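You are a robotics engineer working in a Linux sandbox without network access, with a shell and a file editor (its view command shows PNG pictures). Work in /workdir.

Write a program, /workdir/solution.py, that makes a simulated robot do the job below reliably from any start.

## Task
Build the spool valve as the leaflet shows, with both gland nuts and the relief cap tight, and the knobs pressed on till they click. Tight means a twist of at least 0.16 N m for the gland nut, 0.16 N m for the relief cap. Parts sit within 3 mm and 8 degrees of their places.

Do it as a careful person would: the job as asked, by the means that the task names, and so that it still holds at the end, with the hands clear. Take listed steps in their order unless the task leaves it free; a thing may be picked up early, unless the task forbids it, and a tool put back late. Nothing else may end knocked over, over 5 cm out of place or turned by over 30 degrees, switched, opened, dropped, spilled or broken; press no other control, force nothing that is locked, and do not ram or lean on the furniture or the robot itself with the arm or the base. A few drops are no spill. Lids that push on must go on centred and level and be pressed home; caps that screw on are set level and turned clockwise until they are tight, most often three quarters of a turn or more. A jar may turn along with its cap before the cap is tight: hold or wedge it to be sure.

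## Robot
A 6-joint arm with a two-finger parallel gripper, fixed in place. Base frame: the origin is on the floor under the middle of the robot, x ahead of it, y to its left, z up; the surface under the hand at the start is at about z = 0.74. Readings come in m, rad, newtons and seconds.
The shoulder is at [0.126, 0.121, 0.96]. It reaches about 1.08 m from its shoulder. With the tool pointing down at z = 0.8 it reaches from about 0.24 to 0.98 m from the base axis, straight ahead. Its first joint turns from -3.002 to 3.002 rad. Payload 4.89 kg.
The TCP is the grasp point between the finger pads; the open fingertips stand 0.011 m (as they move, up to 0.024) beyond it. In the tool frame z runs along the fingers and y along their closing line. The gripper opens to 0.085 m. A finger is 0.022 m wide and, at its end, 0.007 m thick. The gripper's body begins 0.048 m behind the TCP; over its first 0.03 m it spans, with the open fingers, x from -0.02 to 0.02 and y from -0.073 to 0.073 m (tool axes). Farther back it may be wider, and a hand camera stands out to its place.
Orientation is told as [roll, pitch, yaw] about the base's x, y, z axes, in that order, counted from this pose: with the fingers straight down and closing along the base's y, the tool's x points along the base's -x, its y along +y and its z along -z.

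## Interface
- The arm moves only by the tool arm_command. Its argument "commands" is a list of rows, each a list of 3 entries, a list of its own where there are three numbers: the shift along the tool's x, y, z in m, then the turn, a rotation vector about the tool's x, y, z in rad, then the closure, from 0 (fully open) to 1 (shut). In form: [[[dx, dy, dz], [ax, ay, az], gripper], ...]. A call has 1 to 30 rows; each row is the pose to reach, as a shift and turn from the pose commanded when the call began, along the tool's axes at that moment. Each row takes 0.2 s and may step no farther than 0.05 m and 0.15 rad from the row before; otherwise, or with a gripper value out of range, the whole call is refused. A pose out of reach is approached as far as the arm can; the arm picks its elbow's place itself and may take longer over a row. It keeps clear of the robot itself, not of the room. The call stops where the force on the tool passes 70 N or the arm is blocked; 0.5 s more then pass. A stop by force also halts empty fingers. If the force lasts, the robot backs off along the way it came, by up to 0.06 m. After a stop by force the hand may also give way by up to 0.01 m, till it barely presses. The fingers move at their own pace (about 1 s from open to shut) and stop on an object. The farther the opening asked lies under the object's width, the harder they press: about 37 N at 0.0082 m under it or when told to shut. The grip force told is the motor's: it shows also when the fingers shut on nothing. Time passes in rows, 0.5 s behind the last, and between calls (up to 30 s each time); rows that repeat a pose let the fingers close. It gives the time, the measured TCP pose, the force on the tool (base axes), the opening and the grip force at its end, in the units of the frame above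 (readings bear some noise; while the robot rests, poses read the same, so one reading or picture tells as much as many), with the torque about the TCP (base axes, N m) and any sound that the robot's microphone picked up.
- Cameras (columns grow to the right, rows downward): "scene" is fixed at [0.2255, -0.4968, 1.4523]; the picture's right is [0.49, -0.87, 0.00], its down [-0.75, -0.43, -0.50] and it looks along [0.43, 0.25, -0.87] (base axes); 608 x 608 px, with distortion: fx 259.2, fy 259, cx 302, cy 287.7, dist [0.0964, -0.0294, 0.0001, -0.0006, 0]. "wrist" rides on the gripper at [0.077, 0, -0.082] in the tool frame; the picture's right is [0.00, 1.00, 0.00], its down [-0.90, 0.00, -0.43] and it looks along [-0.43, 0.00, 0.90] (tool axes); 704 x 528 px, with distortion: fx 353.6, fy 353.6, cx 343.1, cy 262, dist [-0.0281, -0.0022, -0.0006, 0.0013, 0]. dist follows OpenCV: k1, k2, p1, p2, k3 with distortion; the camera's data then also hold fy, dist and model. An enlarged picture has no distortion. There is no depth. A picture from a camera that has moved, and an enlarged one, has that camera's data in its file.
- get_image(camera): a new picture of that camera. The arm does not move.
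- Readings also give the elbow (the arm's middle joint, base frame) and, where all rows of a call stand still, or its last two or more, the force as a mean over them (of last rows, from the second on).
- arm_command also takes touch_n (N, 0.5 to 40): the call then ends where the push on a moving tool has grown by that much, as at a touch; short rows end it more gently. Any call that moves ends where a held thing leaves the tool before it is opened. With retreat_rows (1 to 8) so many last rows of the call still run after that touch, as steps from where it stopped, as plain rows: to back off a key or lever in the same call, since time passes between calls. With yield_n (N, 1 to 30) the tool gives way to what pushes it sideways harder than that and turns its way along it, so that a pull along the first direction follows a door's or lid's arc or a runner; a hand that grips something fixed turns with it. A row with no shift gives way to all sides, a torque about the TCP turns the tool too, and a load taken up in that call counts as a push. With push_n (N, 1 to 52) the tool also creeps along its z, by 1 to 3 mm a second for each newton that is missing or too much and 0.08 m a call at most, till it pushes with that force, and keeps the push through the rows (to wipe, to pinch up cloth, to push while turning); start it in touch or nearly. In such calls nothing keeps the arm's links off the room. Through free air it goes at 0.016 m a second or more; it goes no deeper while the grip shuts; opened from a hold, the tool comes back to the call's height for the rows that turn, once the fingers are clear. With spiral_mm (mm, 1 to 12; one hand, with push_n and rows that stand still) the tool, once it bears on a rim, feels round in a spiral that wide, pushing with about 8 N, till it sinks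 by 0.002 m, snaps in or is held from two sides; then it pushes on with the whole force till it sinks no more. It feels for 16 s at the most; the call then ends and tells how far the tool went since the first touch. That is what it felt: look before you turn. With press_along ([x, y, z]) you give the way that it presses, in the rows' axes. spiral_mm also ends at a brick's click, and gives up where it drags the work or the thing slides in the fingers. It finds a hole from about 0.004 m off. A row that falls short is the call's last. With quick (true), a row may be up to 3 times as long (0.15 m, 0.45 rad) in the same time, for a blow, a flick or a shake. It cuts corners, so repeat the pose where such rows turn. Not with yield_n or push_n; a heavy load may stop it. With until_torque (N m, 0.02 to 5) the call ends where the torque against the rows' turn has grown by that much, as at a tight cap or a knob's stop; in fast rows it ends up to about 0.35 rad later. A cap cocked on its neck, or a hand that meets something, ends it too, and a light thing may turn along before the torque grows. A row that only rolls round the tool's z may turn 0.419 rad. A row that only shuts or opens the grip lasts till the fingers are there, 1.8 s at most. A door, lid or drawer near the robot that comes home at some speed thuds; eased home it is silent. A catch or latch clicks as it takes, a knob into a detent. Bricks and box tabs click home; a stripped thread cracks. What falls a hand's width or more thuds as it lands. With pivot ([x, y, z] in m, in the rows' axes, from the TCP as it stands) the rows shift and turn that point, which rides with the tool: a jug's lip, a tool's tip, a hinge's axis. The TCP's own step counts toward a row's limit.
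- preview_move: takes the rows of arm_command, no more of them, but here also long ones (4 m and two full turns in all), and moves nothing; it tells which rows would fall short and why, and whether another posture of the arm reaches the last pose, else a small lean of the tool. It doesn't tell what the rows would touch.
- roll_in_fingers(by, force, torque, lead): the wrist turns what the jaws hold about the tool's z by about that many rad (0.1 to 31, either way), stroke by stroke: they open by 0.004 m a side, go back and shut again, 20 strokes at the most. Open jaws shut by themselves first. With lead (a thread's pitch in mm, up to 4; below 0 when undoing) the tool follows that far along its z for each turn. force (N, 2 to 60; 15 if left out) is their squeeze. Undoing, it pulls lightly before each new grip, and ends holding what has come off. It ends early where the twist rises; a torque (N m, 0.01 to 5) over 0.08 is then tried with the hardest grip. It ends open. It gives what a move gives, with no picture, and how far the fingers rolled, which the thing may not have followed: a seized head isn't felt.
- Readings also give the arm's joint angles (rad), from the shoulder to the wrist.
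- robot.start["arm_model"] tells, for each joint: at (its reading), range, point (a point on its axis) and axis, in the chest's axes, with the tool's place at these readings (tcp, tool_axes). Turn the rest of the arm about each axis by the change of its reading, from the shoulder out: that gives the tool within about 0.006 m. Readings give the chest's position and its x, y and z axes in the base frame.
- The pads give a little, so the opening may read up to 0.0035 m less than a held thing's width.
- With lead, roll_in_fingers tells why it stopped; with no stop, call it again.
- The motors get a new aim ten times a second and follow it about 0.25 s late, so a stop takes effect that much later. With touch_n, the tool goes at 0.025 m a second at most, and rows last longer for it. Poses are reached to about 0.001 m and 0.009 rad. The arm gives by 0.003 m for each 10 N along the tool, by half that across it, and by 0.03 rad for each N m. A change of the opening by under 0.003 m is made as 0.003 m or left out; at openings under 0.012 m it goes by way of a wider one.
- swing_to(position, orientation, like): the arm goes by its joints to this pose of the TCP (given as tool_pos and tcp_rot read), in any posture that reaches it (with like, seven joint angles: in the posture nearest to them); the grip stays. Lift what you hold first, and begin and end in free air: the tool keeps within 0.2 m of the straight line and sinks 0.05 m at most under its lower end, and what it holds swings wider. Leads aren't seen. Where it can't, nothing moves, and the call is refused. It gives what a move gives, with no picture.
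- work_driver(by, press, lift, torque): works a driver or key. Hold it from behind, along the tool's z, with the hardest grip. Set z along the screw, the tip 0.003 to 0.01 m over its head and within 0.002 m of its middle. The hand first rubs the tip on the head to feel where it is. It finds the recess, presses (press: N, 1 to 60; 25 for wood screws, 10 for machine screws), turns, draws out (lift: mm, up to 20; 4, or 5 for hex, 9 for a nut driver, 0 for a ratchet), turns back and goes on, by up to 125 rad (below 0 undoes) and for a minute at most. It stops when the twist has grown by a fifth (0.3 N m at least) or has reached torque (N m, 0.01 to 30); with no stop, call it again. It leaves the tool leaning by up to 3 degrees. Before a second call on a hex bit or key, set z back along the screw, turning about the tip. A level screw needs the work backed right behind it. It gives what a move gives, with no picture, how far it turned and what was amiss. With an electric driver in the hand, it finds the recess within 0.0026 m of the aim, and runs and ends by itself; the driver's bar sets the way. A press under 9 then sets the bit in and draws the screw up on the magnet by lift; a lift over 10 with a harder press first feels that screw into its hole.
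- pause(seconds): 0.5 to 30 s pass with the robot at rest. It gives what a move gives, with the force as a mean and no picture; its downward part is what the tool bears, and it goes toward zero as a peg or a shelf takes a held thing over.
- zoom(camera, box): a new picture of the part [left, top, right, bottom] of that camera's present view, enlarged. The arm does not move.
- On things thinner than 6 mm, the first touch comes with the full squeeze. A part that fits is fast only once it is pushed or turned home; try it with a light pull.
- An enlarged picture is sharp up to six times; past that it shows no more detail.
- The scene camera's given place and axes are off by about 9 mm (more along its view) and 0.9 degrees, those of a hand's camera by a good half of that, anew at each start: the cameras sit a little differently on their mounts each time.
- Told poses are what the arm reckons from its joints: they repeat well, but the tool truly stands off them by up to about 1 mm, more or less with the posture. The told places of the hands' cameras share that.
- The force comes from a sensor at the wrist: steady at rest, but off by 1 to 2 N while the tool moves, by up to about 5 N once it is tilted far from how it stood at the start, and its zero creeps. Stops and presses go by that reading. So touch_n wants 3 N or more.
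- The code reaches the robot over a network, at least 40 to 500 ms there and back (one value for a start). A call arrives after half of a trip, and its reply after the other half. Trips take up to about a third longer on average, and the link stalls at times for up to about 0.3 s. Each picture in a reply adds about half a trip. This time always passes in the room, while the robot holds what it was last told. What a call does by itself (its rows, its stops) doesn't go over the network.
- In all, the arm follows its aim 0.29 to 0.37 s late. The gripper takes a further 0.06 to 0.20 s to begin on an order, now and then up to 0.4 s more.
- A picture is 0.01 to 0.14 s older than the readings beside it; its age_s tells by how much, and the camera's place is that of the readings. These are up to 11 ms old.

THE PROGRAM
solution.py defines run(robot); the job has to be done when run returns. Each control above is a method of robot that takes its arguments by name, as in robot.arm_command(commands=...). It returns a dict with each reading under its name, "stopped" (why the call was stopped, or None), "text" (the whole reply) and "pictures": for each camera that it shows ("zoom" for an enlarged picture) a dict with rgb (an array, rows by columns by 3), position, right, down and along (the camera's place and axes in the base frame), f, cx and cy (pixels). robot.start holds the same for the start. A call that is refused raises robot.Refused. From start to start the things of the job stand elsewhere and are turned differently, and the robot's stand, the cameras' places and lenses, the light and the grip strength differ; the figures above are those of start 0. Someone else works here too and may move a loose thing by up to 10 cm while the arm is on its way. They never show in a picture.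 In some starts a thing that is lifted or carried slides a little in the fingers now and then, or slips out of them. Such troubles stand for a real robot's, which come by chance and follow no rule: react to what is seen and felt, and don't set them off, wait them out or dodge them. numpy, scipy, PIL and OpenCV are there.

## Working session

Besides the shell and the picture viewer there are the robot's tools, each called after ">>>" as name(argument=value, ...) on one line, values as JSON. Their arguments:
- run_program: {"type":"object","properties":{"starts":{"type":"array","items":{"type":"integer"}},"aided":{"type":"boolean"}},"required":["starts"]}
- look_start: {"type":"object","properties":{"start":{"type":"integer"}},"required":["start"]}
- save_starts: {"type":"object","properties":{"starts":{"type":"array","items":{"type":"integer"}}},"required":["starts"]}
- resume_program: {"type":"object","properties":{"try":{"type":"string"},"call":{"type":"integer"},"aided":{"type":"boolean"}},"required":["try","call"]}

Start 0 reads:
clock: 0.0
tool_pos: [0.5494, -0.1127, 1.1083]
tcp_rot: [0.0, 0.0, 0.0]
contact_force: [0.0, 0.0, 0.0]
wrist_torque: [0.0, 0.0, 0.0]
finger_gap: 0.0852
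grip_force: 0.2
joint angles: [-0.497, -0.016, 0.0, 1.674, 1.66, 1.571, -0.497]
elbow: [0.058, 0.0091, 1.385]
chest position: [0.0001, 0.0, 0.96]
chest axes: [[1.0, 0.0004, 0.0], [-0.0004, 1.0, 0.0], [0.0, 0.0, 1.0]]
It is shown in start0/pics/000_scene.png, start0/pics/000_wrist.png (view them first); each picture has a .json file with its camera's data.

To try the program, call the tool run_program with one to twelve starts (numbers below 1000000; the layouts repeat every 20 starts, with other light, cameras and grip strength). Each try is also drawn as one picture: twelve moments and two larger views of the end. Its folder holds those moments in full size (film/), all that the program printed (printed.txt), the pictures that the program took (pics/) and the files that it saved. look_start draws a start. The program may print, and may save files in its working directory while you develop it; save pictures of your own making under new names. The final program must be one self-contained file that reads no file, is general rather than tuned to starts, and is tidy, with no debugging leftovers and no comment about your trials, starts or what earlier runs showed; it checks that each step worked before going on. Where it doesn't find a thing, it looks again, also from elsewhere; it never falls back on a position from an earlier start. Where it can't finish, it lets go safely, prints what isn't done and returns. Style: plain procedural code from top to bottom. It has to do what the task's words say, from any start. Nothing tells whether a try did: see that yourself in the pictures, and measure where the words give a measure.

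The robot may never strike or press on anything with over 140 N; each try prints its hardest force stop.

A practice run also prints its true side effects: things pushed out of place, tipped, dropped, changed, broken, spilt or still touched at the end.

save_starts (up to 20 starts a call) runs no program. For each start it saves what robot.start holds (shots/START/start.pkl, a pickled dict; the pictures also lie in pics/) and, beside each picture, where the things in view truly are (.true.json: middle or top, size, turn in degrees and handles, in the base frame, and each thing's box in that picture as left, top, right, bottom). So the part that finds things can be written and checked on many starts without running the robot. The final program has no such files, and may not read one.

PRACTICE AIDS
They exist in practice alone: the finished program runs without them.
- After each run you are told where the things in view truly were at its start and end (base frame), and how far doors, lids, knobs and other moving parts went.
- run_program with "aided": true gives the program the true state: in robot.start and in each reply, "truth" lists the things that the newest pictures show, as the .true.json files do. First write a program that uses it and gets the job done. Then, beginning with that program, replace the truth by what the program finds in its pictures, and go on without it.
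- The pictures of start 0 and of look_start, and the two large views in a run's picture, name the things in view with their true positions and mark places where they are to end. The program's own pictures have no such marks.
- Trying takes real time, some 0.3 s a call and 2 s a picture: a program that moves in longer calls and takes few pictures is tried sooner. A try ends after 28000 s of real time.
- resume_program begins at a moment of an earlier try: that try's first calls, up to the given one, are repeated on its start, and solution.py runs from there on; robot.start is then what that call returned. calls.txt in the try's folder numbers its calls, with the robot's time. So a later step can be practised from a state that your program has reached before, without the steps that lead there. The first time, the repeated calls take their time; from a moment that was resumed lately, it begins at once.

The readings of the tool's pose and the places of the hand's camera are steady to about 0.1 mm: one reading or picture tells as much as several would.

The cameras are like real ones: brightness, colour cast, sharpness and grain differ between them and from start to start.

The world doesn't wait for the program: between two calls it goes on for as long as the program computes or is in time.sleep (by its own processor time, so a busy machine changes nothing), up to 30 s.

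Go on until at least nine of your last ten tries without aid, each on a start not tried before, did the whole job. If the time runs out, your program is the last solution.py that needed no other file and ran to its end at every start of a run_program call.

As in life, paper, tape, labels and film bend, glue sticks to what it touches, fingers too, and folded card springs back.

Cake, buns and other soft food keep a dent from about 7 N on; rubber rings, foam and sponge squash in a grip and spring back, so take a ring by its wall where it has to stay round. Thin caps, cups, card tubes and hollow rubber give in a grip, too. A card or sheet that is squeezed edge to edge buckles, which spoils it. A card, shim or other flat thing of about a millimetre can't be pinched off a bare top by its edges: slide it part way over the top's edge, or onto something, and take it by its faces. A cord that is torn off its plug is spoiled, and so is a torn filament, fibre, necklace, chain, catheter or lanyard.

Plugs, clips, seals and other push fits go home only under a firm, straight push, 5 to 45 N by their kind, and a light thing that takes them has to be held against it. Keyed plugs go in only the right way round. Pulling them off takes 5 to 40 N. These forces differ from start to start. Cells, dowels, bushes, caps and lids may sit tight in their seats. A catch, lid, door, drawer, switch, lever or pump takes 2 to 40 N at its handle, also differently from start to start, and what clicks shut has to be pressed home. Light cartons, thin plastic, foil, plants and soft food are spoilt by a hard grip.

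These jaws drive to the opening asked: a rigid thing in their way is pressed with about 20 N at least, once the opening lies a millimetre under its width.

```bash
cd /workdir; ls -laR . | head -50; cat start0/pics/*.json; nproc; free -g; python3 -c "import cv2, scipy, numpy; print(cv2.__version__, scipy.__version__, numpy.__version__)"; pip list 2>/dev/null
```

```text
.:
total 16
drwxr-xr-x  4 agent agent 4096 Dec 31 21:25 .
drwxr-xr-x 22 root  root  4096 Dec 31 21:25 ..
drwxr-xr-x  2 agent agent 4096 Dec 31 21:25 pics
drwxr-xr-x  3 agent agent 4096 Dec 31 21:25 start0

./pics:
total 8
drwxr-xr-x 2 agent agent 4096 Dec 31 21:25 .
drwxr-xr-x 4 agent agent 4096 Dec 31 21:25 ..

./start0:
total 12
drwxr-xr-x 3 agent agent 4096 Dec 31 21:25 .
drwxr-xr-x 4 agent agent 4096 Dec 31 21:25 ..
drwxr-xr-x 2 agent agent 4096 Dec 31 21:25 pics

./start0/pics:
total 968
drwxr-xr-x 2 agent agent   4096 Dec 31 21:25 .
drwxr-xr-x 3 agent agent   4096 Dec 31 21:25 ..
-rw-r--r-- 1 agent agent    277 Jan  1  1970 000_scene.json
-rw-r--r-- 1 agent agent 531441 Jan  1  1970 000_scene.png
-rw-r--r-- 1 agent agent    276 Jan  1  1970 000_wrist.json
-rw-r--r-- 1 agent agent 442260 Jan  1  1970 000_wrist.png
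{"position": [0.2255, -0.4968, 1.4523], "right": [0.4932, -0.8699, 0.0], "down": [-0.7545, -0.4278, -0.4977], "along": [0.433, 0.2455, -0.8673], "f": 259.2, "cx": 302.0, "cy": 287.7, "fy": 259.0, "dist": [0.0964, -0.0294, 0.0001, -0.0006, 0], "model": "radial", "age_s": 0.055}{"position": [0.4725, -0.1139, 1.1901], "right": [-0.0004, 1.0, 0.0004], "down": [0.9031, 0.0003, 0.4294], "along": [0.4294, 0.0005, -0.9031], "f": 353.6, "cx": 343.1, "cy": 262.0, "fy": 353.6, "dist": [-0.0281, -0.0022, -0.0006, 0.0013, 0], "model": "radial", "age_s": 0.053}2
               total        used        free      shared  buff/cache   available
Mem:               3           0           3           0           0           3
Swap:              0           0           0
4.12.0 1.16.1 2.3.5
```

View /workdir/start0/pics/000_scene.png

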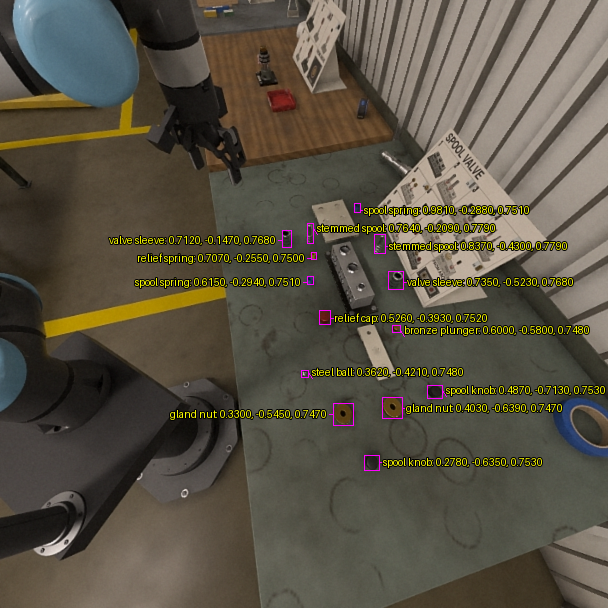

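View /workdir/start0/pics/000_wrist.png

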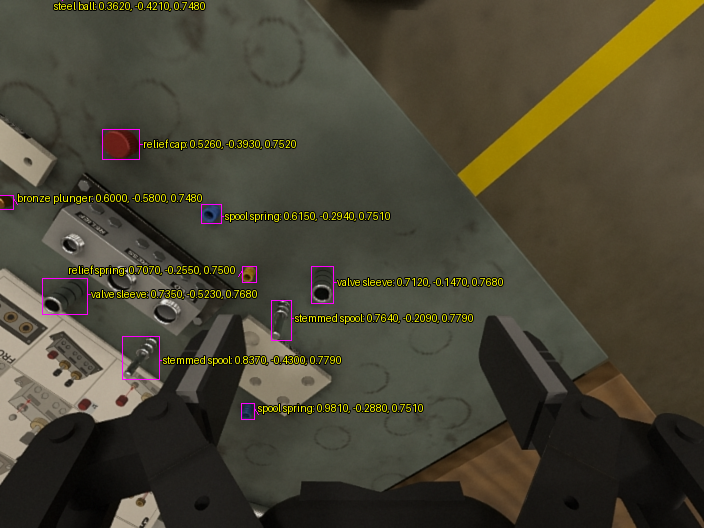

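>>> save_starts(starts=[0,1,2,3,4,5,6,7,8,9,10,11,12,13,14,15,16,17,18,19])

```text
shots/0: start.pkl, pics/000_scene.true.json, pics/000_wrist.true.json
shots/1: start.pkl, pics/000_scene.true.json, pics/000_wrist.true.json
shots/2: start.pkl, pics/000_scene.true.json, pics/000_wrist.true.json
shots/3: start.pkl, pics/000_scene.true.json, pics/000_wrist.true.json
shots/4: start.pkl, pics/000_scene.true.json, pics/000_wrist.true.json
shots/5: start.pkl, pics/000_scene.true.json, pics/000_wrist.true.json
shots/6: start.pkl, pics/000_scene.true.json, pics/000_wrist.true.json
shots/7: start.pkl, pics/000_scene.true.json, pics/000_wrist.true.json
shots/8: start.pkl, pics/000_scene.true.json, pics/000_wrist.true.json
shots/9: start.pkl, pics/000_scene.true.json, pics/000_wrist.true.json
shots/10: start.pkl, pics/000_scene.true.json, pics/000_wrist.true.json
shots/11: start.pkl, pics/000_scene.true.json, pics/000_wrist.true.json
shots/12: start.pkl, pics/000_scene.true.json, pics/000_wrist.true.json
shots/13: start.pkl, pics/000_scene.true.json, pics/000_wrist.true.json
shots/14: start.pkl, pics/000_scene.true.json, pics/000_wrist.true.json
shots/15: start.pkl, pics/000_scene.true.json, pics/000_wrist.true.json
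shots/16: start.pkl, pics/000_scene.true.json, pics/000_wrist.true.json
shots/17: start.pkl, pics/000_scene.true.json, pics/000_wrist.true.json
shots/18: start.pkl, pics/000_scene.true.json, pics/000_wrist.true.json
shots/19: start.pkl, pics/000_scene.true.json, pics/000_wrist.true.json
```

```bash
cd /workdir; cat > solution.py <<'E'
import numpy as np
def run(robot):
    print({k:v for k,v in robot.start.items() if k!='pictures'})
    print([m for m in dir(robot) if not m.startswith('_')])
    r=robot.zoom(camera='scene', box=[370,120,560,310])
    print(r['text'])
    print({k:(v if k!='rgb' else v.shape) for k,v in r['pictures']['zoom'].items()})
    r=robot.zoom(camera='scene', box=[270,180,420,330])
    r=robot.zoom(camera='scene', box=[290,300,470,480])
    r=robot.arm_command(commands=[[[0,0,0.0],[0,0,0],0]])
    print({k:v for k,v in r.items() if k!='pictures'}, r.get('pictures',{}).keys())
E
```

```text
(no output)
```

>>> run_program(starts=[0], aided=true)

```text
start 0: the program ran to its end; ended at 2 s after 4 calls; force stops 0; side effects: none; picture: runs/002_start0/film.png
truly, at the start (base frame, m): valve sleeve middle [0.712, -0.147, 0.768], turned 147.0 degrees; spool spring middle [0.615, -0.294, 0.751], turned -78.0 degrees; stemmed spool middle [0.764, -0.209, 0.779], turned 173.0 degrees; valve sleeve middle [0.735, -0.523, 0.768], turned 73.0 degrees; spool spring middle [0.981, -0.288, 0.751], turned -180.0 degrees; stemmed spool middle [0.837, -0.43, 0.779], turned -155.0 degrees; steel ball middle [0.362, -0.421, 0.748], turned -17.0 degrees; relief spring middle [0.707, -0.255, 0.75], turned 48.0 degrees; bronze plunger middle [0.6, -0.58, 0.748], turned -101.0 degrees; gland nut middle [0.403, -0.639, 0.747], turned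 167.0 degrees; spool knob middle [0.487, -0.713, 0.753], turned 175.0 degrees; gland nut middle [0.33, -0.545, 0.747], turned 49.0 degrees; spool knob middle [0.278, -0.635, 0.753], turned 115.0 degrees; relief cap middle [0.526, -0.393, 0.752], turned -85.0 degrees
truly, at the end (base frame, m): valve sleeve middle [0.712, -0.147, 0.768], turned 147.0 degrees; spool spring middle [0.615, -0.294, 0.751], turned -78.0 degrees; stemmed spool middle [0.764, -0.209, 0.779], turned 173.0 degrees; valve sleeve middle [0.735, -0.523, 0.768], turned 73.0 degrees; spool spring middle [0.981, -0.288, 0.751], turned -180.0 degrees; stemmed spool middle [0.837, -0.43, 0.779], turned -155.0 degrees; steel ball middle [0.362, -0.421, 0.748], turned -17.0 degrees; relief spring middle [0.707, -0.255, 0.75], turned 48.0 degrees; bronze plunger middle [0.6, -0.58, 0.748], turned -101.0 degrees; gland nut middle [0.403, -0.639, 0.747], turned 167.0 degrees; spool knob middle [0.487, -0.713, 0.753], turned 175.0 degrees; gland nut middle [0.33, -0.545, 0.747], turned 49.0 degrees; spool knob middle [0.278, -0.635, 0.753], turned 115.0 degrees; relief cap middle [0.526, -0.393, 0.752], turned -85.0 degrees
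5493, -0.1129, 1.1083], 'tcp_rot': [0.0, 0.0, 0.0], 'contact_force': [0.0, 0.1, 0.0], 'mean force': [-0.03, 0.06, -0.03], 'wrist_torque': [-0.02, 0.0, 0.0], 'finger_gap': 0.0852, 'grip_force': 0.1, 'joint angles': [-0.497, -0.016, 0.0, 1.674, 1.66, 1.571, -0.497], 'elbow': [0.058, 0.0091, 1.385], "joints allow a turn about the tool's z of": [3.491, -2.443], 'chest position': [0.0001, 0.0, 0.96], 'chest axes': [[1.0, 0.0, 0.0], [0.0, 1.0, 0.0], [0.0, 0.0, 1.0]], 'truth': [{'name': 'valve sleeve', 'centre': [0.712, -0.147, 0.768], 'size': [0.028, 0.028, 0.056], 'yaw': 147.0, 'tilt': 0, 'foot_top_z': [0.74, 0.795]}, {'name': 'spool spring', 'centre': [0.615, -0.294, 0.751], 'size': [0.018, 0.018, 0.022], 'yaw': -78.0, 'tilt': 0, 'foot_top_z': [0.74, 0.762]}, {'name': 'stemmed spool', 'centre': [0.764, -0.209, 0.779], 'size': [0.02, 0.02, 0.079], 'yaw': 173.0, 'tilt': 0, 'foot_top_z': [0.74, 0.819]}, {'name': 'valve sleeve', 'centre': [0.735, -0.523, 0.768], 'size': [0.028, 0.028, 0.056], 'yaw': 73.0, 'tilt': 0, 'foot_top_z': [0.74, 0.795]}, {'name': 'spool spring', 'centre': [0.981, -0.288, 0.751], 'size': [0.018, 0.018, 0.022], 'yaw': -180.0, 'tilt': 0, 'foot_top_z': [0.74, 0.762]}, {'name': 'stemmed spool', 'centre': [0.837, -0.43, 0.779], 'size': [0.02, 0.02, 0.079], 'yaw': -155.0, 'tilt': 0, 'foot_top_z': [0.74, 0.819]}, {'name': 'steel ball', 'centre': [0.362, -0.421, 0.748], 'size': [0.016, 0.016, 0.016], 'yaw': -17.0, 'tilt': 0, 'foot_top_z': [0.74, 0.756]}, {'name': 'relief spring', 'centre': [0.707, -0.255, 0.75], 'size': [0.016, 0.016, 0.02], 'yaw': 48.0, 'tilt': 0, 'foot_top_z': [0.74, 0.76]}, {'name': 'bronze plunger', 'centre': [0.6, -0.58, 0.748], 'size': [0.016, 0.016, 0.016], 'yaw': -101.0, 'tilt': 0, 'foot_top_z': [0.74, 0.756]}, {'name': 'gland nut', 'centre':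 [0.403, -0.639, 0.747], 'size': [0.042, 0.042, 0.015], 'yaw': 167.0, 'tilt': 0, 'foot_top_z': [0.74, 0.755]}, {'name': 'spool knob', 'centre': [0.487, -0.713, 0.753], 'size': [0.026, 0.026, 0.026], 'yaw': 175.0, 'tilt': 0, 'foot_top_z': [0.74, 0.766]}, {'name': 'gland nut', 'centre': [0.33, -0.545, 0.747], 'size': [0.042, 0.042, 0.015], 'yaw': 49.0, 'tilt': 0, 'foot_top_z': [0.74, 0.755]}, {'name': 'spool knob', 'centre': [0.278, -0.635, 0.753], 'size': [0.026, 0.026, 0.026], 'yaw': 115.0, 'tilt': 0, 'foot_top_z': [0.74, 0.766]}, {'name': 'relief cap', 'centre': [0.526, -0.393, 0.752], 'size': [0.032, 0.032, 0.024], 'yaw': -85.0, 'tilt': 0, 'foot_top_z': [0.74, 0.764]}]} dict_keys([])
```

```bash
cd /workdir; ls -R runs | head -50; cat runs/002_start0/printed.txt | cut -c1-3000; cat runs/002_start0/calls.txt; cat shots/0/pics/000_scene.true.json
```

```text
runs:
002_start0

runs/002_start0:
calls.txt
film
film.png
pics
printed.txt
solution.py

runs/002_start0/film:
00_0s.png
01_0s.png
02_0s.png
03_0s.png
04_0s.png
05_0s.png
06_2s.png
07_2s.png
08_2s.png
09_2s.png
10_2s.png
11_2s.png

runs/002_start0/pics:
000_scene.json
000_scene.png
000_wrist.json
000_wrist.png
001_zoom.json
001_zoom.png
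002_zoom.json
002_zoom.png
003_zoom.json
003_zoom.png
{'stopped': None, 'text': 'clock: 0.0\ntool_pos: [0.5494, -0.1127, 1.1083]\ntcp_rot: [0.0, 0.0, 0.0]\ncontact_force: [0.0, 0.0, 0.0]\nwrist_torque: [0.0, 0.0, 0.0]\nfinger_gap: 0.0852\ngrip_force: 0.2\njoint angles: [-0.497, -0.016, 0.0, 1.674, 1.66, 1.571, -0.497]\nelbow: [0.058, 0.0091, 1.385]\nchest position: [0.0001, 0.0, 0.96]\nchest axes: [[1.0, 0.0004, 0.0], [-0.0004, 1.0, 0.0], [0.0, 0.0, 1.0]]', 'clock': 0.0, 'tool_pos': [0.5494, -0.1127, 1.1083], 'tcp_rot': [0.0, 0.0, 0.0], 'contact_force': [0.0, 0.0, 0.0], 'wrist_torque': [0.0, 0.0, 0.0], 'finger_gap': 0.0852, 'grip_force': 0.2, 'joint angles': [-0.497, -0.016, 0.0, 1.674, 1.66, 1.571, -0.497], 'elbow': [0.058, 0.0091, 1.385], 'chest position': [0.0001, 0.0, 0.96], 'chest axes': [[1.0, 0.0004, 0.0], [-0.0004, 1.0, 0.0], [0.0, 0.0, 1.0]], 'truth': [{'name': 'valve sleeve', 'centre': [0.712, -0.147, 0.768], 'size': [0.028, 0.028, 0.056], 'yaw': 147.0, 'tilt': 0, 'foot_top_z': [0.74, 0.795]}, {'name': 'spool spring', 'centre': [0.615, -0.294, 0.751], 'size': [0.018, 0.018, 0.022], 'yaw': -78.0, 'tilt': 0, 'foot_top_z': [0.74, 0.762]}, {'name': 'stemmed spool', 'centre': [0.764, -0.209, 0.779], 'size': [0.02, 0.02, 0.079], 'yaw': 173.0, 'tilt': 0, 'foot_top_z': [0.74, 0.819]}, {'name': 'valve sleeve', 'centre': [0.735, -0.523, 0.768], 'size': [0.028, 0.028, 0.056], 'yaw': 73.0, 'tilt': 0, 'foot_top_z': [0.74, 0.795]}, {'name': 'spool spring', 'centre': [0.981, -0.288, 0.751], 'size': [0.018, 0.018, 0.022], 'yaw': -180.0, 'tilt': 0, 'foot_top_z': [0.74, 0.762]}, {'name': 'stemmed spool', 'centre': [0.837, -0.43, 0.779], 'size': [0.02, 0.02, 0.079], 'yaw': -155.0, 'tilt': 0, 'foot_top_z': [0.74, 0.819]}, {'name': 'steel ball', 'centre': [0.362, -0.421, 0.748], 'size':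 [0.016, 0.016, 0.016], 'yaw': -17.0, 'tilt': 0, 'foot_top_z': [0.74, 0.756]}, {'name': 'relief spring', 'centre': [0.707, -0.255, 0.75], 'size': [0.016, 0.016, 0.02], 'yaw': 48.0, 'tilt': 0, 'foot_top_z': [0.74, 0.76]}, {'name': 'bronze plunger', 'centre': [0.6, -0.58, 0.748], 'size': [0.016, 0.016, 0.016], 'yaw': -101.0, 'tilt': 0, 'foot_top_z': [0.74, 0.756]}, {'name': 'gland nut', 'centre': [0.403, -0.639, 0.747], 'size': [0.042, 0.042, 0.015], 'yaw': 167.0, 'tilt': 0, 'foot_top_z': [0.74, 0.755]}, {'name': 'spool knob', 'centre': [0.487, -0.713, 0.753], 'size': [0.026, 0.026, 0.026], 'yaw': 175.0, 'tilt': 0, 'foot_top_z': [0.74, 0.766]}, {'name': 'gland nut', 'centre': [0.33, -0.545, 0.747], 'size': [0.042, 0.042, 0.015], 'yaw': 49.0, 'tilt': 0, 'foot_top_z': [0.74, 0.755]}, {'name': 'spool knob', 'centre': [0.278, -0.635, 0.753], 'size': [0.026, 0.026, 0.026], 'yaw': 115.0, 'tilt': 0, 'foot_top_z': [0.74, 0.766]}, {'name': 'relief cap', 'centre': [0.526, -0.393, 0.752], 'size': [0.032, 0.032, 0.024], 'yaw': -85.0, 'tilt': 0, 'foot_top_z': [0.74, 0.764]}], 'arm_model': {'at': [-0.49742, -0.01536, 0.0, 1.67464, 1.65894, 1.57045, -0.49724], 'range': [[-2.96706, 2.96706], [-1.65806, 1.95477], [0.0, 0.0], [0.03491, 2.86234], [-
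['Refused', 'start']
3.30 times; it has an f, cx and cy of its own
{'position': array([ 0.2255, -0.4968,  1.4523]), 'right': array([ 0.4932, -0.8699,  0.    ]), 'down': array([-0.7545, -0.4278, -0.4977]), 'along': array([ 0.433 ,  0.2455, -0.8673]), 'f': 856.3, 'cx': -206.3, 'cy': 534.6, 'age_s': 0.055, 'rgb': (608, 608, 3)}
{'stopped': None, 'text': "clock: 1.6\ntool_pos: [0.5493, -0.1129, 1.1083]\ntcp_rot: [0.0, 0.0, 0.0]\ncontact_force: [0.0, 0.1, 0.0]\nmean force: [-0.03, 0.06, -0.03]\nwrist_torque: [-0.02, 0.0, 0.0]\nfinger_gap: 0.0852\ngrip_force: 0.1\njoint angles: [-0.497, -0.016, 0.0, 1.674, 1.66, 1.571, -0.497]\nelbow: [0.058, 0.0091, 1.385]\njoints allow a turn about the tool's z of: [3.491, -2.443]\nchest position: [0.0001, 0.0, 0.96]\nchest axes: [[1.0, 0.0, 0.0], [0.0, 1.0, 0.0], [0.0, 0.0, 1.0]]", 'clock': 1.6, 'tool_pos': [0.5493, -0.1129, 1.1083], 'tcp_rot': [0.0, 0.0, 0.0], 'contact_force': [0.0, 0.1, 0.0], 'mean force': [-0.03, 0.06, -0.03], 'wrist_torque': [-0.02, 0.0, 0.0], 'finger_gap': 0.0852, 'grip_force': 0.1, 'joint angles': [-0.497, -0.016, 0.0, 1.674, 1.66, 1.571, -0.497], 'elbow': [0.058, 0.0091, 1.385], "joints allow a turn about the tool's z of": [3.491, -2.443], 'chest position': [0.0001, 0.0, 0.96], 'chest axes': [[1.0, 0.0, 0.0], [0.0, 1.0, 0.0], [0.0, 0.0, 1.0]], 'truth': [{'name': 'valve sleeve', 'centre': [0.712, -0.147, 0.768], 'size': [0.028, 0.028, 0.056], 'yaw': 147.0, 'tilt': 0, 'foot_top_z': [0.74, 0.795]}, {'name': 'spool spring', 'centre': [0.615, -0.294, 0.751], 'size': [0.018, 0.018, 0.022], 'yaw': -78.0, 'tilt': 0, 'foot_top_z': [0.74, 0.762]}, {'name': 'stemmed spool', 'centre': [0.764, -0.209, 0.779], 'size': [0.02, 0.02, 0.079], 'yaw': 173.0, 'tilt': 0, 'foot_top_z': [0.74, 0.819]}, {'name': 'valve sleeve', 'centre': [0.735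, -0.523, 0.768], 'size': [0.028, 0.028, 0.056], 'yaw': 73.0, 'tilt': 0, 'foot_top_z': [0.74, 0.795]}, {'name': 'spool spring', 'centre': [0.981, -0.288, 0.751], 'size': [0.018, 0.018, 0.022], 'yaw': -180.0, 'tilt': 0, 'foot_top_z': [0.74, 0.762]}, {'name': 'stemmed spool', 'centre': [0.837, -0.43, 0.779], 'size': [0.02, 0.02, 0.079], 'yaw': -155.0, 'tilt': 0, 'foot_top_z': [0.74, 0.819]}, {'name': 'steel ball', 'centre': [0.362, -0.421, 0.748], 'size': [0.016, 0.016, 0.016], 'yaw': -17.0, 'tilt': 0, 'foot_top_z': [0.74, 0.756]}, {'name': 'relief spring', 'centre': [0.707, -0.255, 0.75], 'size': [0.016, 0.016, 0.02], 'yaw': 48.0, 'tilt': 0, 'foot_top_z': [0.74, 0.76]}, {'name': 'bronze plunger', 'centre': [0.6, -0.58, 0.748], 'size': [0.016, 0.016, 0.016], 'yaw': -101.0, 'tilt': 0, 'foot_top_z': [0.74, 0.756]}, {'name': 'gland nut', 'centre': [0.403, -0.639, 0.747], 'size': [0.042, 0.042, 0.015], 'yaw': 167.0, 'tilt': 0, 'foot_top_z': [0.74, 0.755]}, {'name': 'spool knob', 'centre': [0.487, -0.713, 0.753], 'size': [0.026, 0.026, 0.026], 'yaw': 175.0, 'tilt': 0, 'foot_top_z': [0.74, 0.766]}, {'name': 'gland nut', 'centre': [0.33, -0.545, 0.747], 'size': [0.042, 0.042, 0.015], 'yaw': 49.0, 'tilt': 0, 'foot_top_z': [0.74, 0.755]}, {'name': 'spool knob', 'centre': [0.278, -0.635, 0.753], 'size': [0.026, 0.026, 0.026], 'yaw': 115.0, 'tilt': 0, 'foot_top_z': [0.74, 0.766]}, {'name': 'relief cap', 'centre': [0.526, -0.393, 0.752], 'size': [0.032, 0.032, 0.024], 'yaw': -85.0, 'tilt': 0, 'foot_top_z': [0.74
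1 0.1 s zoom
2 0.3 s zoom
3 0.5 s zoom
4 1.6 s arm_command
{"time_s": 0.0, "things": [{"name": "valve sleeve", "centre": [0.712, -0.147, 0.768], "size": [0.028, 0.028, 0.056], "yaw": 147.0, "tilt": 0, "foot_top_z": [0.74, 0.795], "box": [282, 230, 291, 247]}, {"name": "spool spring", "centre": [0.615, -0.294, 0.751], "size": [0.018, 0.018, 0.022], "yaw": -78.0, "tilt": 0, "foot_top_z": [0.74, 0.762], "box": [307, 276, 313, 284]}, {"name": "stemmed spool", "centre": [0.764, -0.209, 0.779], "size": [0.02, 0.02, 0.079], "yaw": 173.0, "tilt": 0, "foot_top_z": [0.74, 0.819], "box": [307, 223, 313, 243]}, {"name": "valve sleeve", "centre": [0.735, -0.523, 0.768], "size": [0.028, 0.028, 0.056], "yaw": 73.0, "tilt": 0, "foot_top_z": [0.74, 0.795], "box": [388, 271, 403, 289]}, {"name": "spool spring", "centre": [0.981, -0.288, 0.751], "size": [0.018, 0.018, 0.022], "yaw": -180.0, "tilt": 0, "foot_top_z": [0.74, 0.762], "box": [354, 203, 360, 212]}, {"name": "stemmed spool", "centre": [0.837, -0.43, 0.779], "size": [0.02, 0.02, 0.079], "yaw": -155.0, "tilt": 0, "foot_top_z": [0.74, 0.819], "box": [374, 234, 385, 253]}, {"name": "steel ball", "centre": [0.362, -0.421, 0.748], "size": [0.016, 0.016, 0.016], "yaw": -17.0, "tilt": 0, "foot_top_z": [0.74, 0.756], "box": [301, 370, 308, 377]}, {"name": "relief spring", "centre": [0.707, -0.255, 0.75], "size": [0.016, 0.016, 0.02], "yaw": 48.0, "tilt": 0, "foot_top_z": [0.74, 0.76], "box": [311, 252, 316, 259]}, {"name": "bronze plunger", "centre": [0.6, -0.58, 0.748], "size": [0.016, 0.016, 0.016], "yaw": -101.0, "tilt": 0, "foot_top_z": [0.74, 0.756], "box": [392, 325, 400, 332]}, {"name": "gland nut", "centre": [0.403, -0.639, 0.747], "size": [0.042, 0.042, 0.015], "yaw": 167.0, "tilt": 0, "foot_top_z": [0.74, 0.755], "box": [382, 397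, 402, 418]}, {"name": "spool knob", "centre": [0.487, -0.713, 0.753], "size": [0.026, 0.026, 0.026], "yaw": 175.0, "tilt": 0, "foot_top_z": [0.74, 0.766], "box": [427, 385, 442, 398]}, {"name": "gland nut", "centre": [0.33, -0.545, 0.747], "size": [0.042, 0.042, 0.015], "yaw": 49.0, "tilt": 0, "foot_top_z": [0.74, 0.755], "box": [333, 403, 353, 425]}, {"name": "spool knob", "centre": [0.278, -0.635, 0.753], "size": [0.026, 0.026, 0.026], "yaw": 115.0, "tilt": 0, "foot_top_z": [0.74, 0.766], "box": [364, 455, 379, 470]}, {"name": "relief cap", "centre": [0.526, -0.393, 0.752], "size": [0.032, 0.032, 0.024], "yaw": -85.0, "tilt": 0, "foot_top_z": [0.74, 0.764], "box": [319, 310, 330, 324]}]}
```

View /workdir/runs/002_start0/film.png

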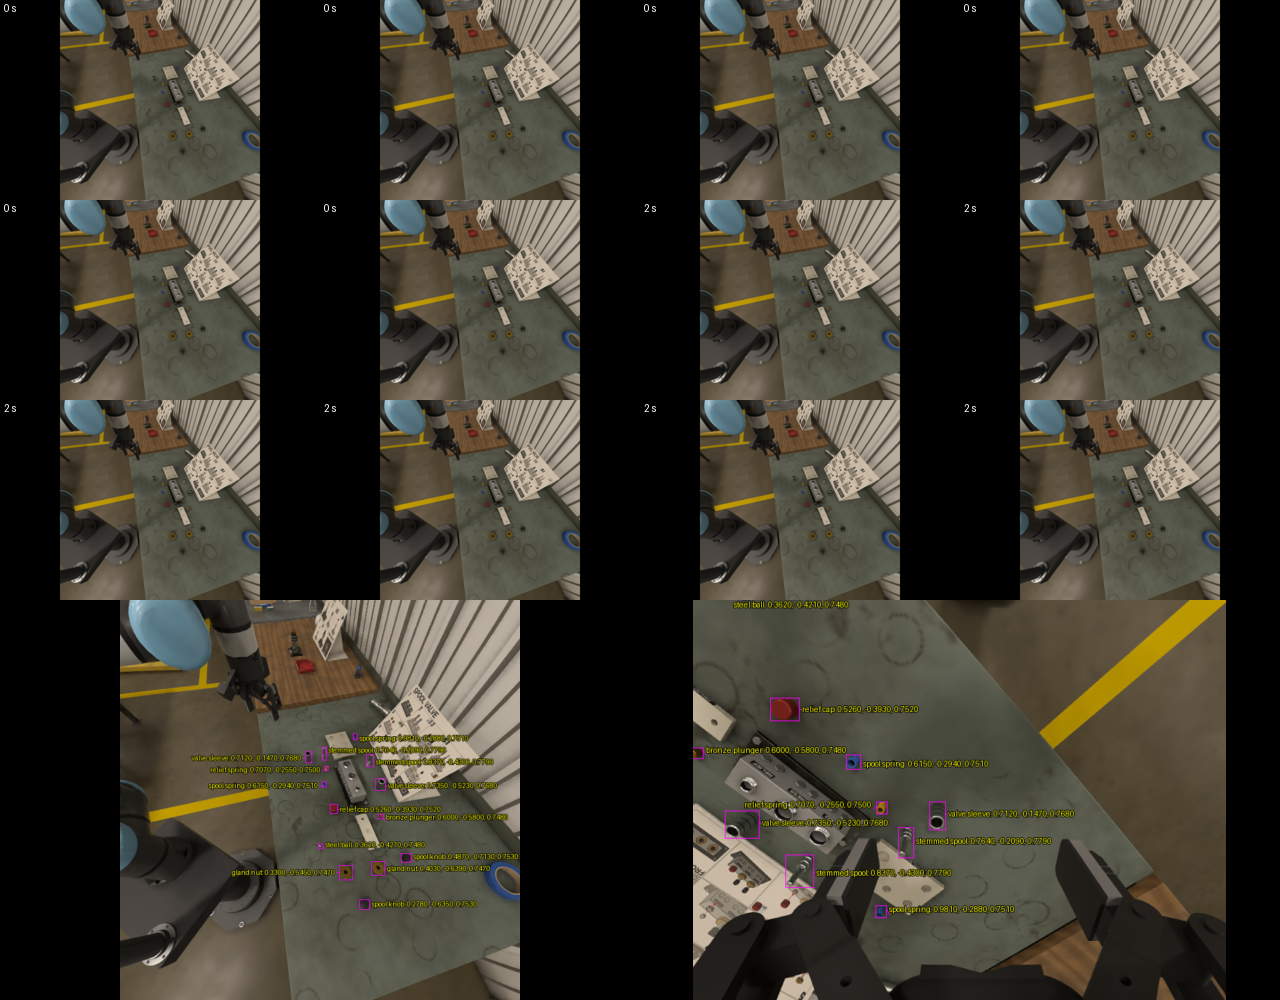

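View /workdir/runs/002_start0/pics/001_zoom.png

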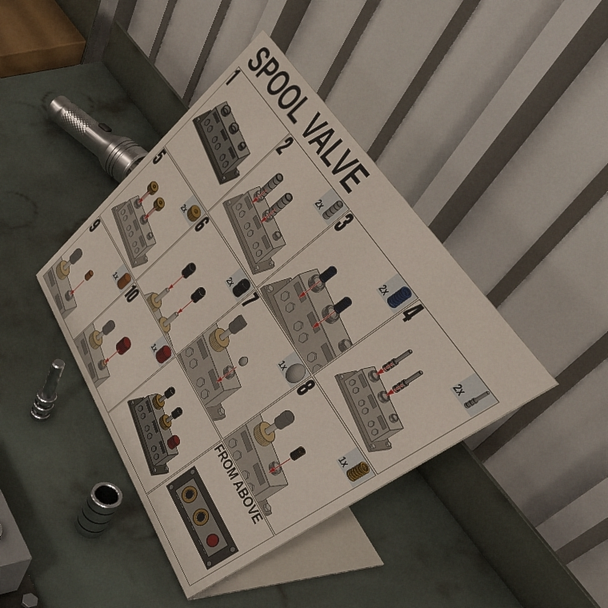

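View /workdir/runs/002_start0/pics/002_zoom.png

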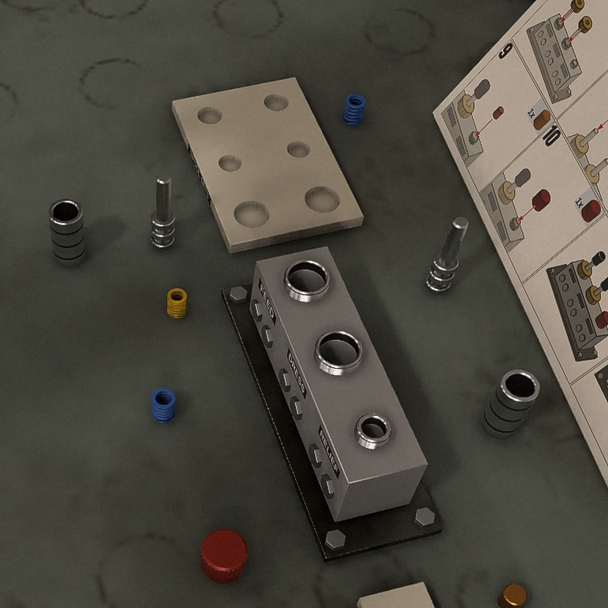

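```bash
cd /workdir; python3 -c "
import pickle
for s in range(20):
    d=pickle.load(open(f'shots/{s}/start.pkl','rb'))
    if s==0: print(d.keys()); print(d['arm_model'])
    print(s,d['tool_pos'],d['tcp_rot'],d['joint angles'],d['chest position'],d['pictures']['scene']['position'],d['pictures']['scene']['rgb'].shape,d['pictures']['wrist']['rgb'].shape,d['pictures']['wrist']['f'],d['pictures']['scene']['f'])
import cv2,numpy as np
for k in range(2):
  ims=[cv2.resize(cv2.imread(f'shots/{s}/pics/000_scene.png'),(400,400),interpolation=cv2.INTER_AREA) for s in range(10*k,10*k+10)]
  cv2.imwrite(f'pics/m{k}.png',np.vstack([np.hstack(ims[:5]),np.hstack(ims[5:])]))
"
```

```text
dict_keys(['stopped', 'text', 'clock', 'tool_pos', 'tcp_rot', 'contact_force', 'wrist_torque', 'finger_gap', 'grip_force', 'joint angles', 'elbow', 'chest position', 'chest axes', 'pictures', 'arm_model'])
{'at': [-0.49742, -0.01536, 0.0, 1.67464, 1.65894, 1.57045, -0.49724], 'range': [[-2.96706, 2.96706], [-1.65806, 1.95477], [0.0, 0.0], [0.03491, 2.86234], [-1.15192, 4.76475], [-2.96706, 2.96706], [-3.05433, 3.05433]], 'point': [[0.06, 0.0, 0.0], [0.1259, 0.1213, 0.0], [0.1259, 0.1213, 0.0], [0.0576, 0.0093, 0.4249], [0.4007, -0.1771, 0.3903], [0.4613, -0.0655, 0.3903], [0.5492, -0.1131, 0.2903]], 'axis': [[0.0, 0.0, 1.0], [0.4772, 0.8788, 0.0], [0.0, 0.0, 0.0], [0.4772, 0.8788, 0.0], [-0.4772, -0.8788, 0.0], [-0.8788, 0.4772, 0.0002], [0.0, 0.0004, -1.0]], 'slides': [False, False, False, False, False, False, False], 'tcp': [0.5492, -0.1131, 0.1483], 'tool_axes': [[-1.0, 0.0002, 0.0], [0.0002, 1.0, 0.0004], [0.0, 0.0004, -1.0]]}
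0 [0.5494, -0.1127, 1.1083] [0.0, 0.0, 0.0] [-0.497, -0.016, 0.0, 1.674, 1.66, 1.571, -0.497] [0.0001, 0.0, 0.96] [ 0.2255 -0.4968  1.4523] (608, 608, 3) (528, 704, 3) 353.6 259.2
1 [0.1341, -0.434, 1.0917] [0.0, 0.0, 0.0] [-1.71, -0.164, 0.0, 1.852, 1.686, 1.571, -1.71] [-0.0, 0.0002, 0.96] [ 0.3981 -0.6496  1.4507] (608, 608, 3) (528, 704, 3) 353.6 244.1
2 [0.5589, -0.2908, 1.0305] [0.001, 0.0, 0.0] [-0.763, 0.199, 0.0, 1.641, 1.838, 1.571, -0.763] [0.0, -0.0002, 0.96] [0.4045 0.6421 1.4544] (608, 608, 3) (528, 704, 3) 353.6 248.8
3 [0.5601, -0.0265, 1.0956] [0.0, 0.0, 0.0] [-0.325, -0.016, 0.0, 1.707, 1.693, 1.571, -0.325] [-0.0002, 0.0, 0.9602] [ 0.2261 -0.4971  1.4525] (608, 608, 3) (528, 704, 3) 353.6 260.2
4 [0.3271, -0.5006, 1.0731] [0.0, 0.0, 0.004] [-1.319, 0.154, 0.0, 1.583, 1.737, 1.571, -1.323] [-0.0003, 0.0001, 0.9601] [ 0.4005 -0.6444  1.4518] (608, 608, 3) (528, 704, 3) 353.6 262.4
5 [0.0009, -0.5608, 1.0801] [-0.002, 0.0, 0.002] [-1.916, 0.141, 0.0, 1.58, 1.723, 1.571, -1.918] [0.0, -0.0, 0.9599] [ 0.0548 -0.648   1.4517] (608, 608, 3) (528, 704, 3) 353.6 309.3
6 [0.4732, -0.1415, 1.0175] [0.0, 0.002, 0.002] [-0.641, -0.133, 0.0, 2.019, 1.885, 1.571, -0.642] [-0.0002, 0.0, 0.96] [ 0.2265 -0.4988  1.2924] (608, 608, 3) (528, 704, 3) 353.6 260.5
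7 [0.3899, -0.396, 1.0134] [0.002, 0.002, 0.001] [-1.138, 0.066, 0.0, 1.838, 1.902, 1.573, -1.14] [-0.0001, -0.0, 0.9599] [ 0.4026 -0.647   1.2912] (608, 608, 3) (528, 704, 3) 353.6 243.2
8 [0.454, 0.2954, 1.0368] [0.0, 0.0, 0.002] [0.367, -0.009, 0.0, 1.854, 1.845, 1.571, 0.367] [-0.0, -0.0001, 0.96] [ 0.059  -0.6383  1.2941] (608, 608, 3) (528, 704, 3) 353.6 314.2
9 [0.5417, 0.1499, 1.113] [0.0, 0.0, 0.0] [0.033, -0.01, 0.0, 1.658, 1.648, 1.571, 0.031] [0.0001, -0.0001, 0.9599] [ 0.2254 -0.645   1.4529] (608, 608, 3) (528, 704, 3) 353.6 244.3
10 [0.1678, -0.444, 1.051] [0.0, 0.0, 0.002] [-1.63, -0.105, 0.0, 1.906, 1.801, 1.571, -1.634] [0.0001, -0.0001, 0.96] [ 0.2232 -0.645   1.4521] (608, 608, 3) (528, 704, 3) 353.6 253.8
11 [0.5524, -0.2838, 1.0773] [0.002, 0.0, 0.002] [-0.763, 0.154, 0.0, 1.573, 1.724, 1.569, -0.763] [-0.0001, 0.0003, 0.96] [ 0.4012 -0.6446  1.4518] (608, 608, 3) (528, 704, 3) 353.6 279.6
12 [0.6315, 0.0826, 1.0091] [0.0, 0.0, 0.0] [-0.091, 0.213, 0.0, 1.681, 1.892, 1.571, -0.091] [0.0001, -0.0001, 0.96] [ 0.4053 -0.4961  1.2924] (608, 608, 3) (528, 704, 3) 353.6 244.1
13 [0.1104, -0.55, 1.1086] [-0.002, 0.0, 0.0] [-1.724, 0.105, 0.0, 1.548, 1.655, 1.571, -1.724] [-0.0001, 0.0, 0.9602] [ 0.3964 -0.6469  1.4515] (608, 608, 3) (528, 704, 3) 353.6 255.6
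14 [0.5489, 0.1184, 1.0206] [-0.002, 0.002, -0.002] [-0.031, 0.03, 0.0, 1.857, 1.887, 1.573, -0.03] [0.0, 0.0001, 0.9599] [0.2294 0.6458 1.2958] (608, 608, 3) (528, 704, 3) 353.6 264.4
15 [0.5185, -0.2105, 1.08] [0.0, -0.002, 0.0] [-0.7, -0.002, 0.0, 1.735, 1.733, 1.571, -0.7] [0.0001, 0.0001, 0.96] [ 0.0534 -0.6441  1.4526] (608, 608, 3) (528, 704, 3) 353.6 244.3
16 [0.5926, -0.2499, 1.0595] [-0.002, 0.0, 0.0] [-0.668, 0.209, 0.0, 1.553, 1.761, 1.573, -0.668] [0.0, 0.0, 0.9601] [ 0.2253 -0.6457  1.4525] (608, 608, 3) (528, 704, 3) 353.6 278.5
17 [0.5134, -0.1064, 1.0726] [0.0, -0.002, 0.002] [-0.524, -0.096, 0.0, 1.843, 1.749, 1.571, -0.525] [0.0, -0.0, 0.9599] [ 0.058  -0.6453  1.2946] (608, 608, 3) (528, 704, 3) 353.6 254.3
18 [0.5606, 0.0019, 1.0802] [0.0, 0.0, 0.0] [-0.267, -0.01, 0.0, 1.744, 1.733, 1.571, -0.267] [-0.0, -0.0002, 0.9601] [ 0.2261 -0.4966  1.4527] (608, 608, 3) (528, 704, 3) 353.6 264.5
19 [0.127, -0.4178, 1.0449] [0.0, 0.0, 0.0] [-1.733, -0.19, 0.0, 1.993, 1.803, 1.571, -1.735] [-0.0, -0.0001, 0.96] [0.4031 0.4892 1.2974] (608, 608, 3) (528, 704, 3) 353.6 244.1
```

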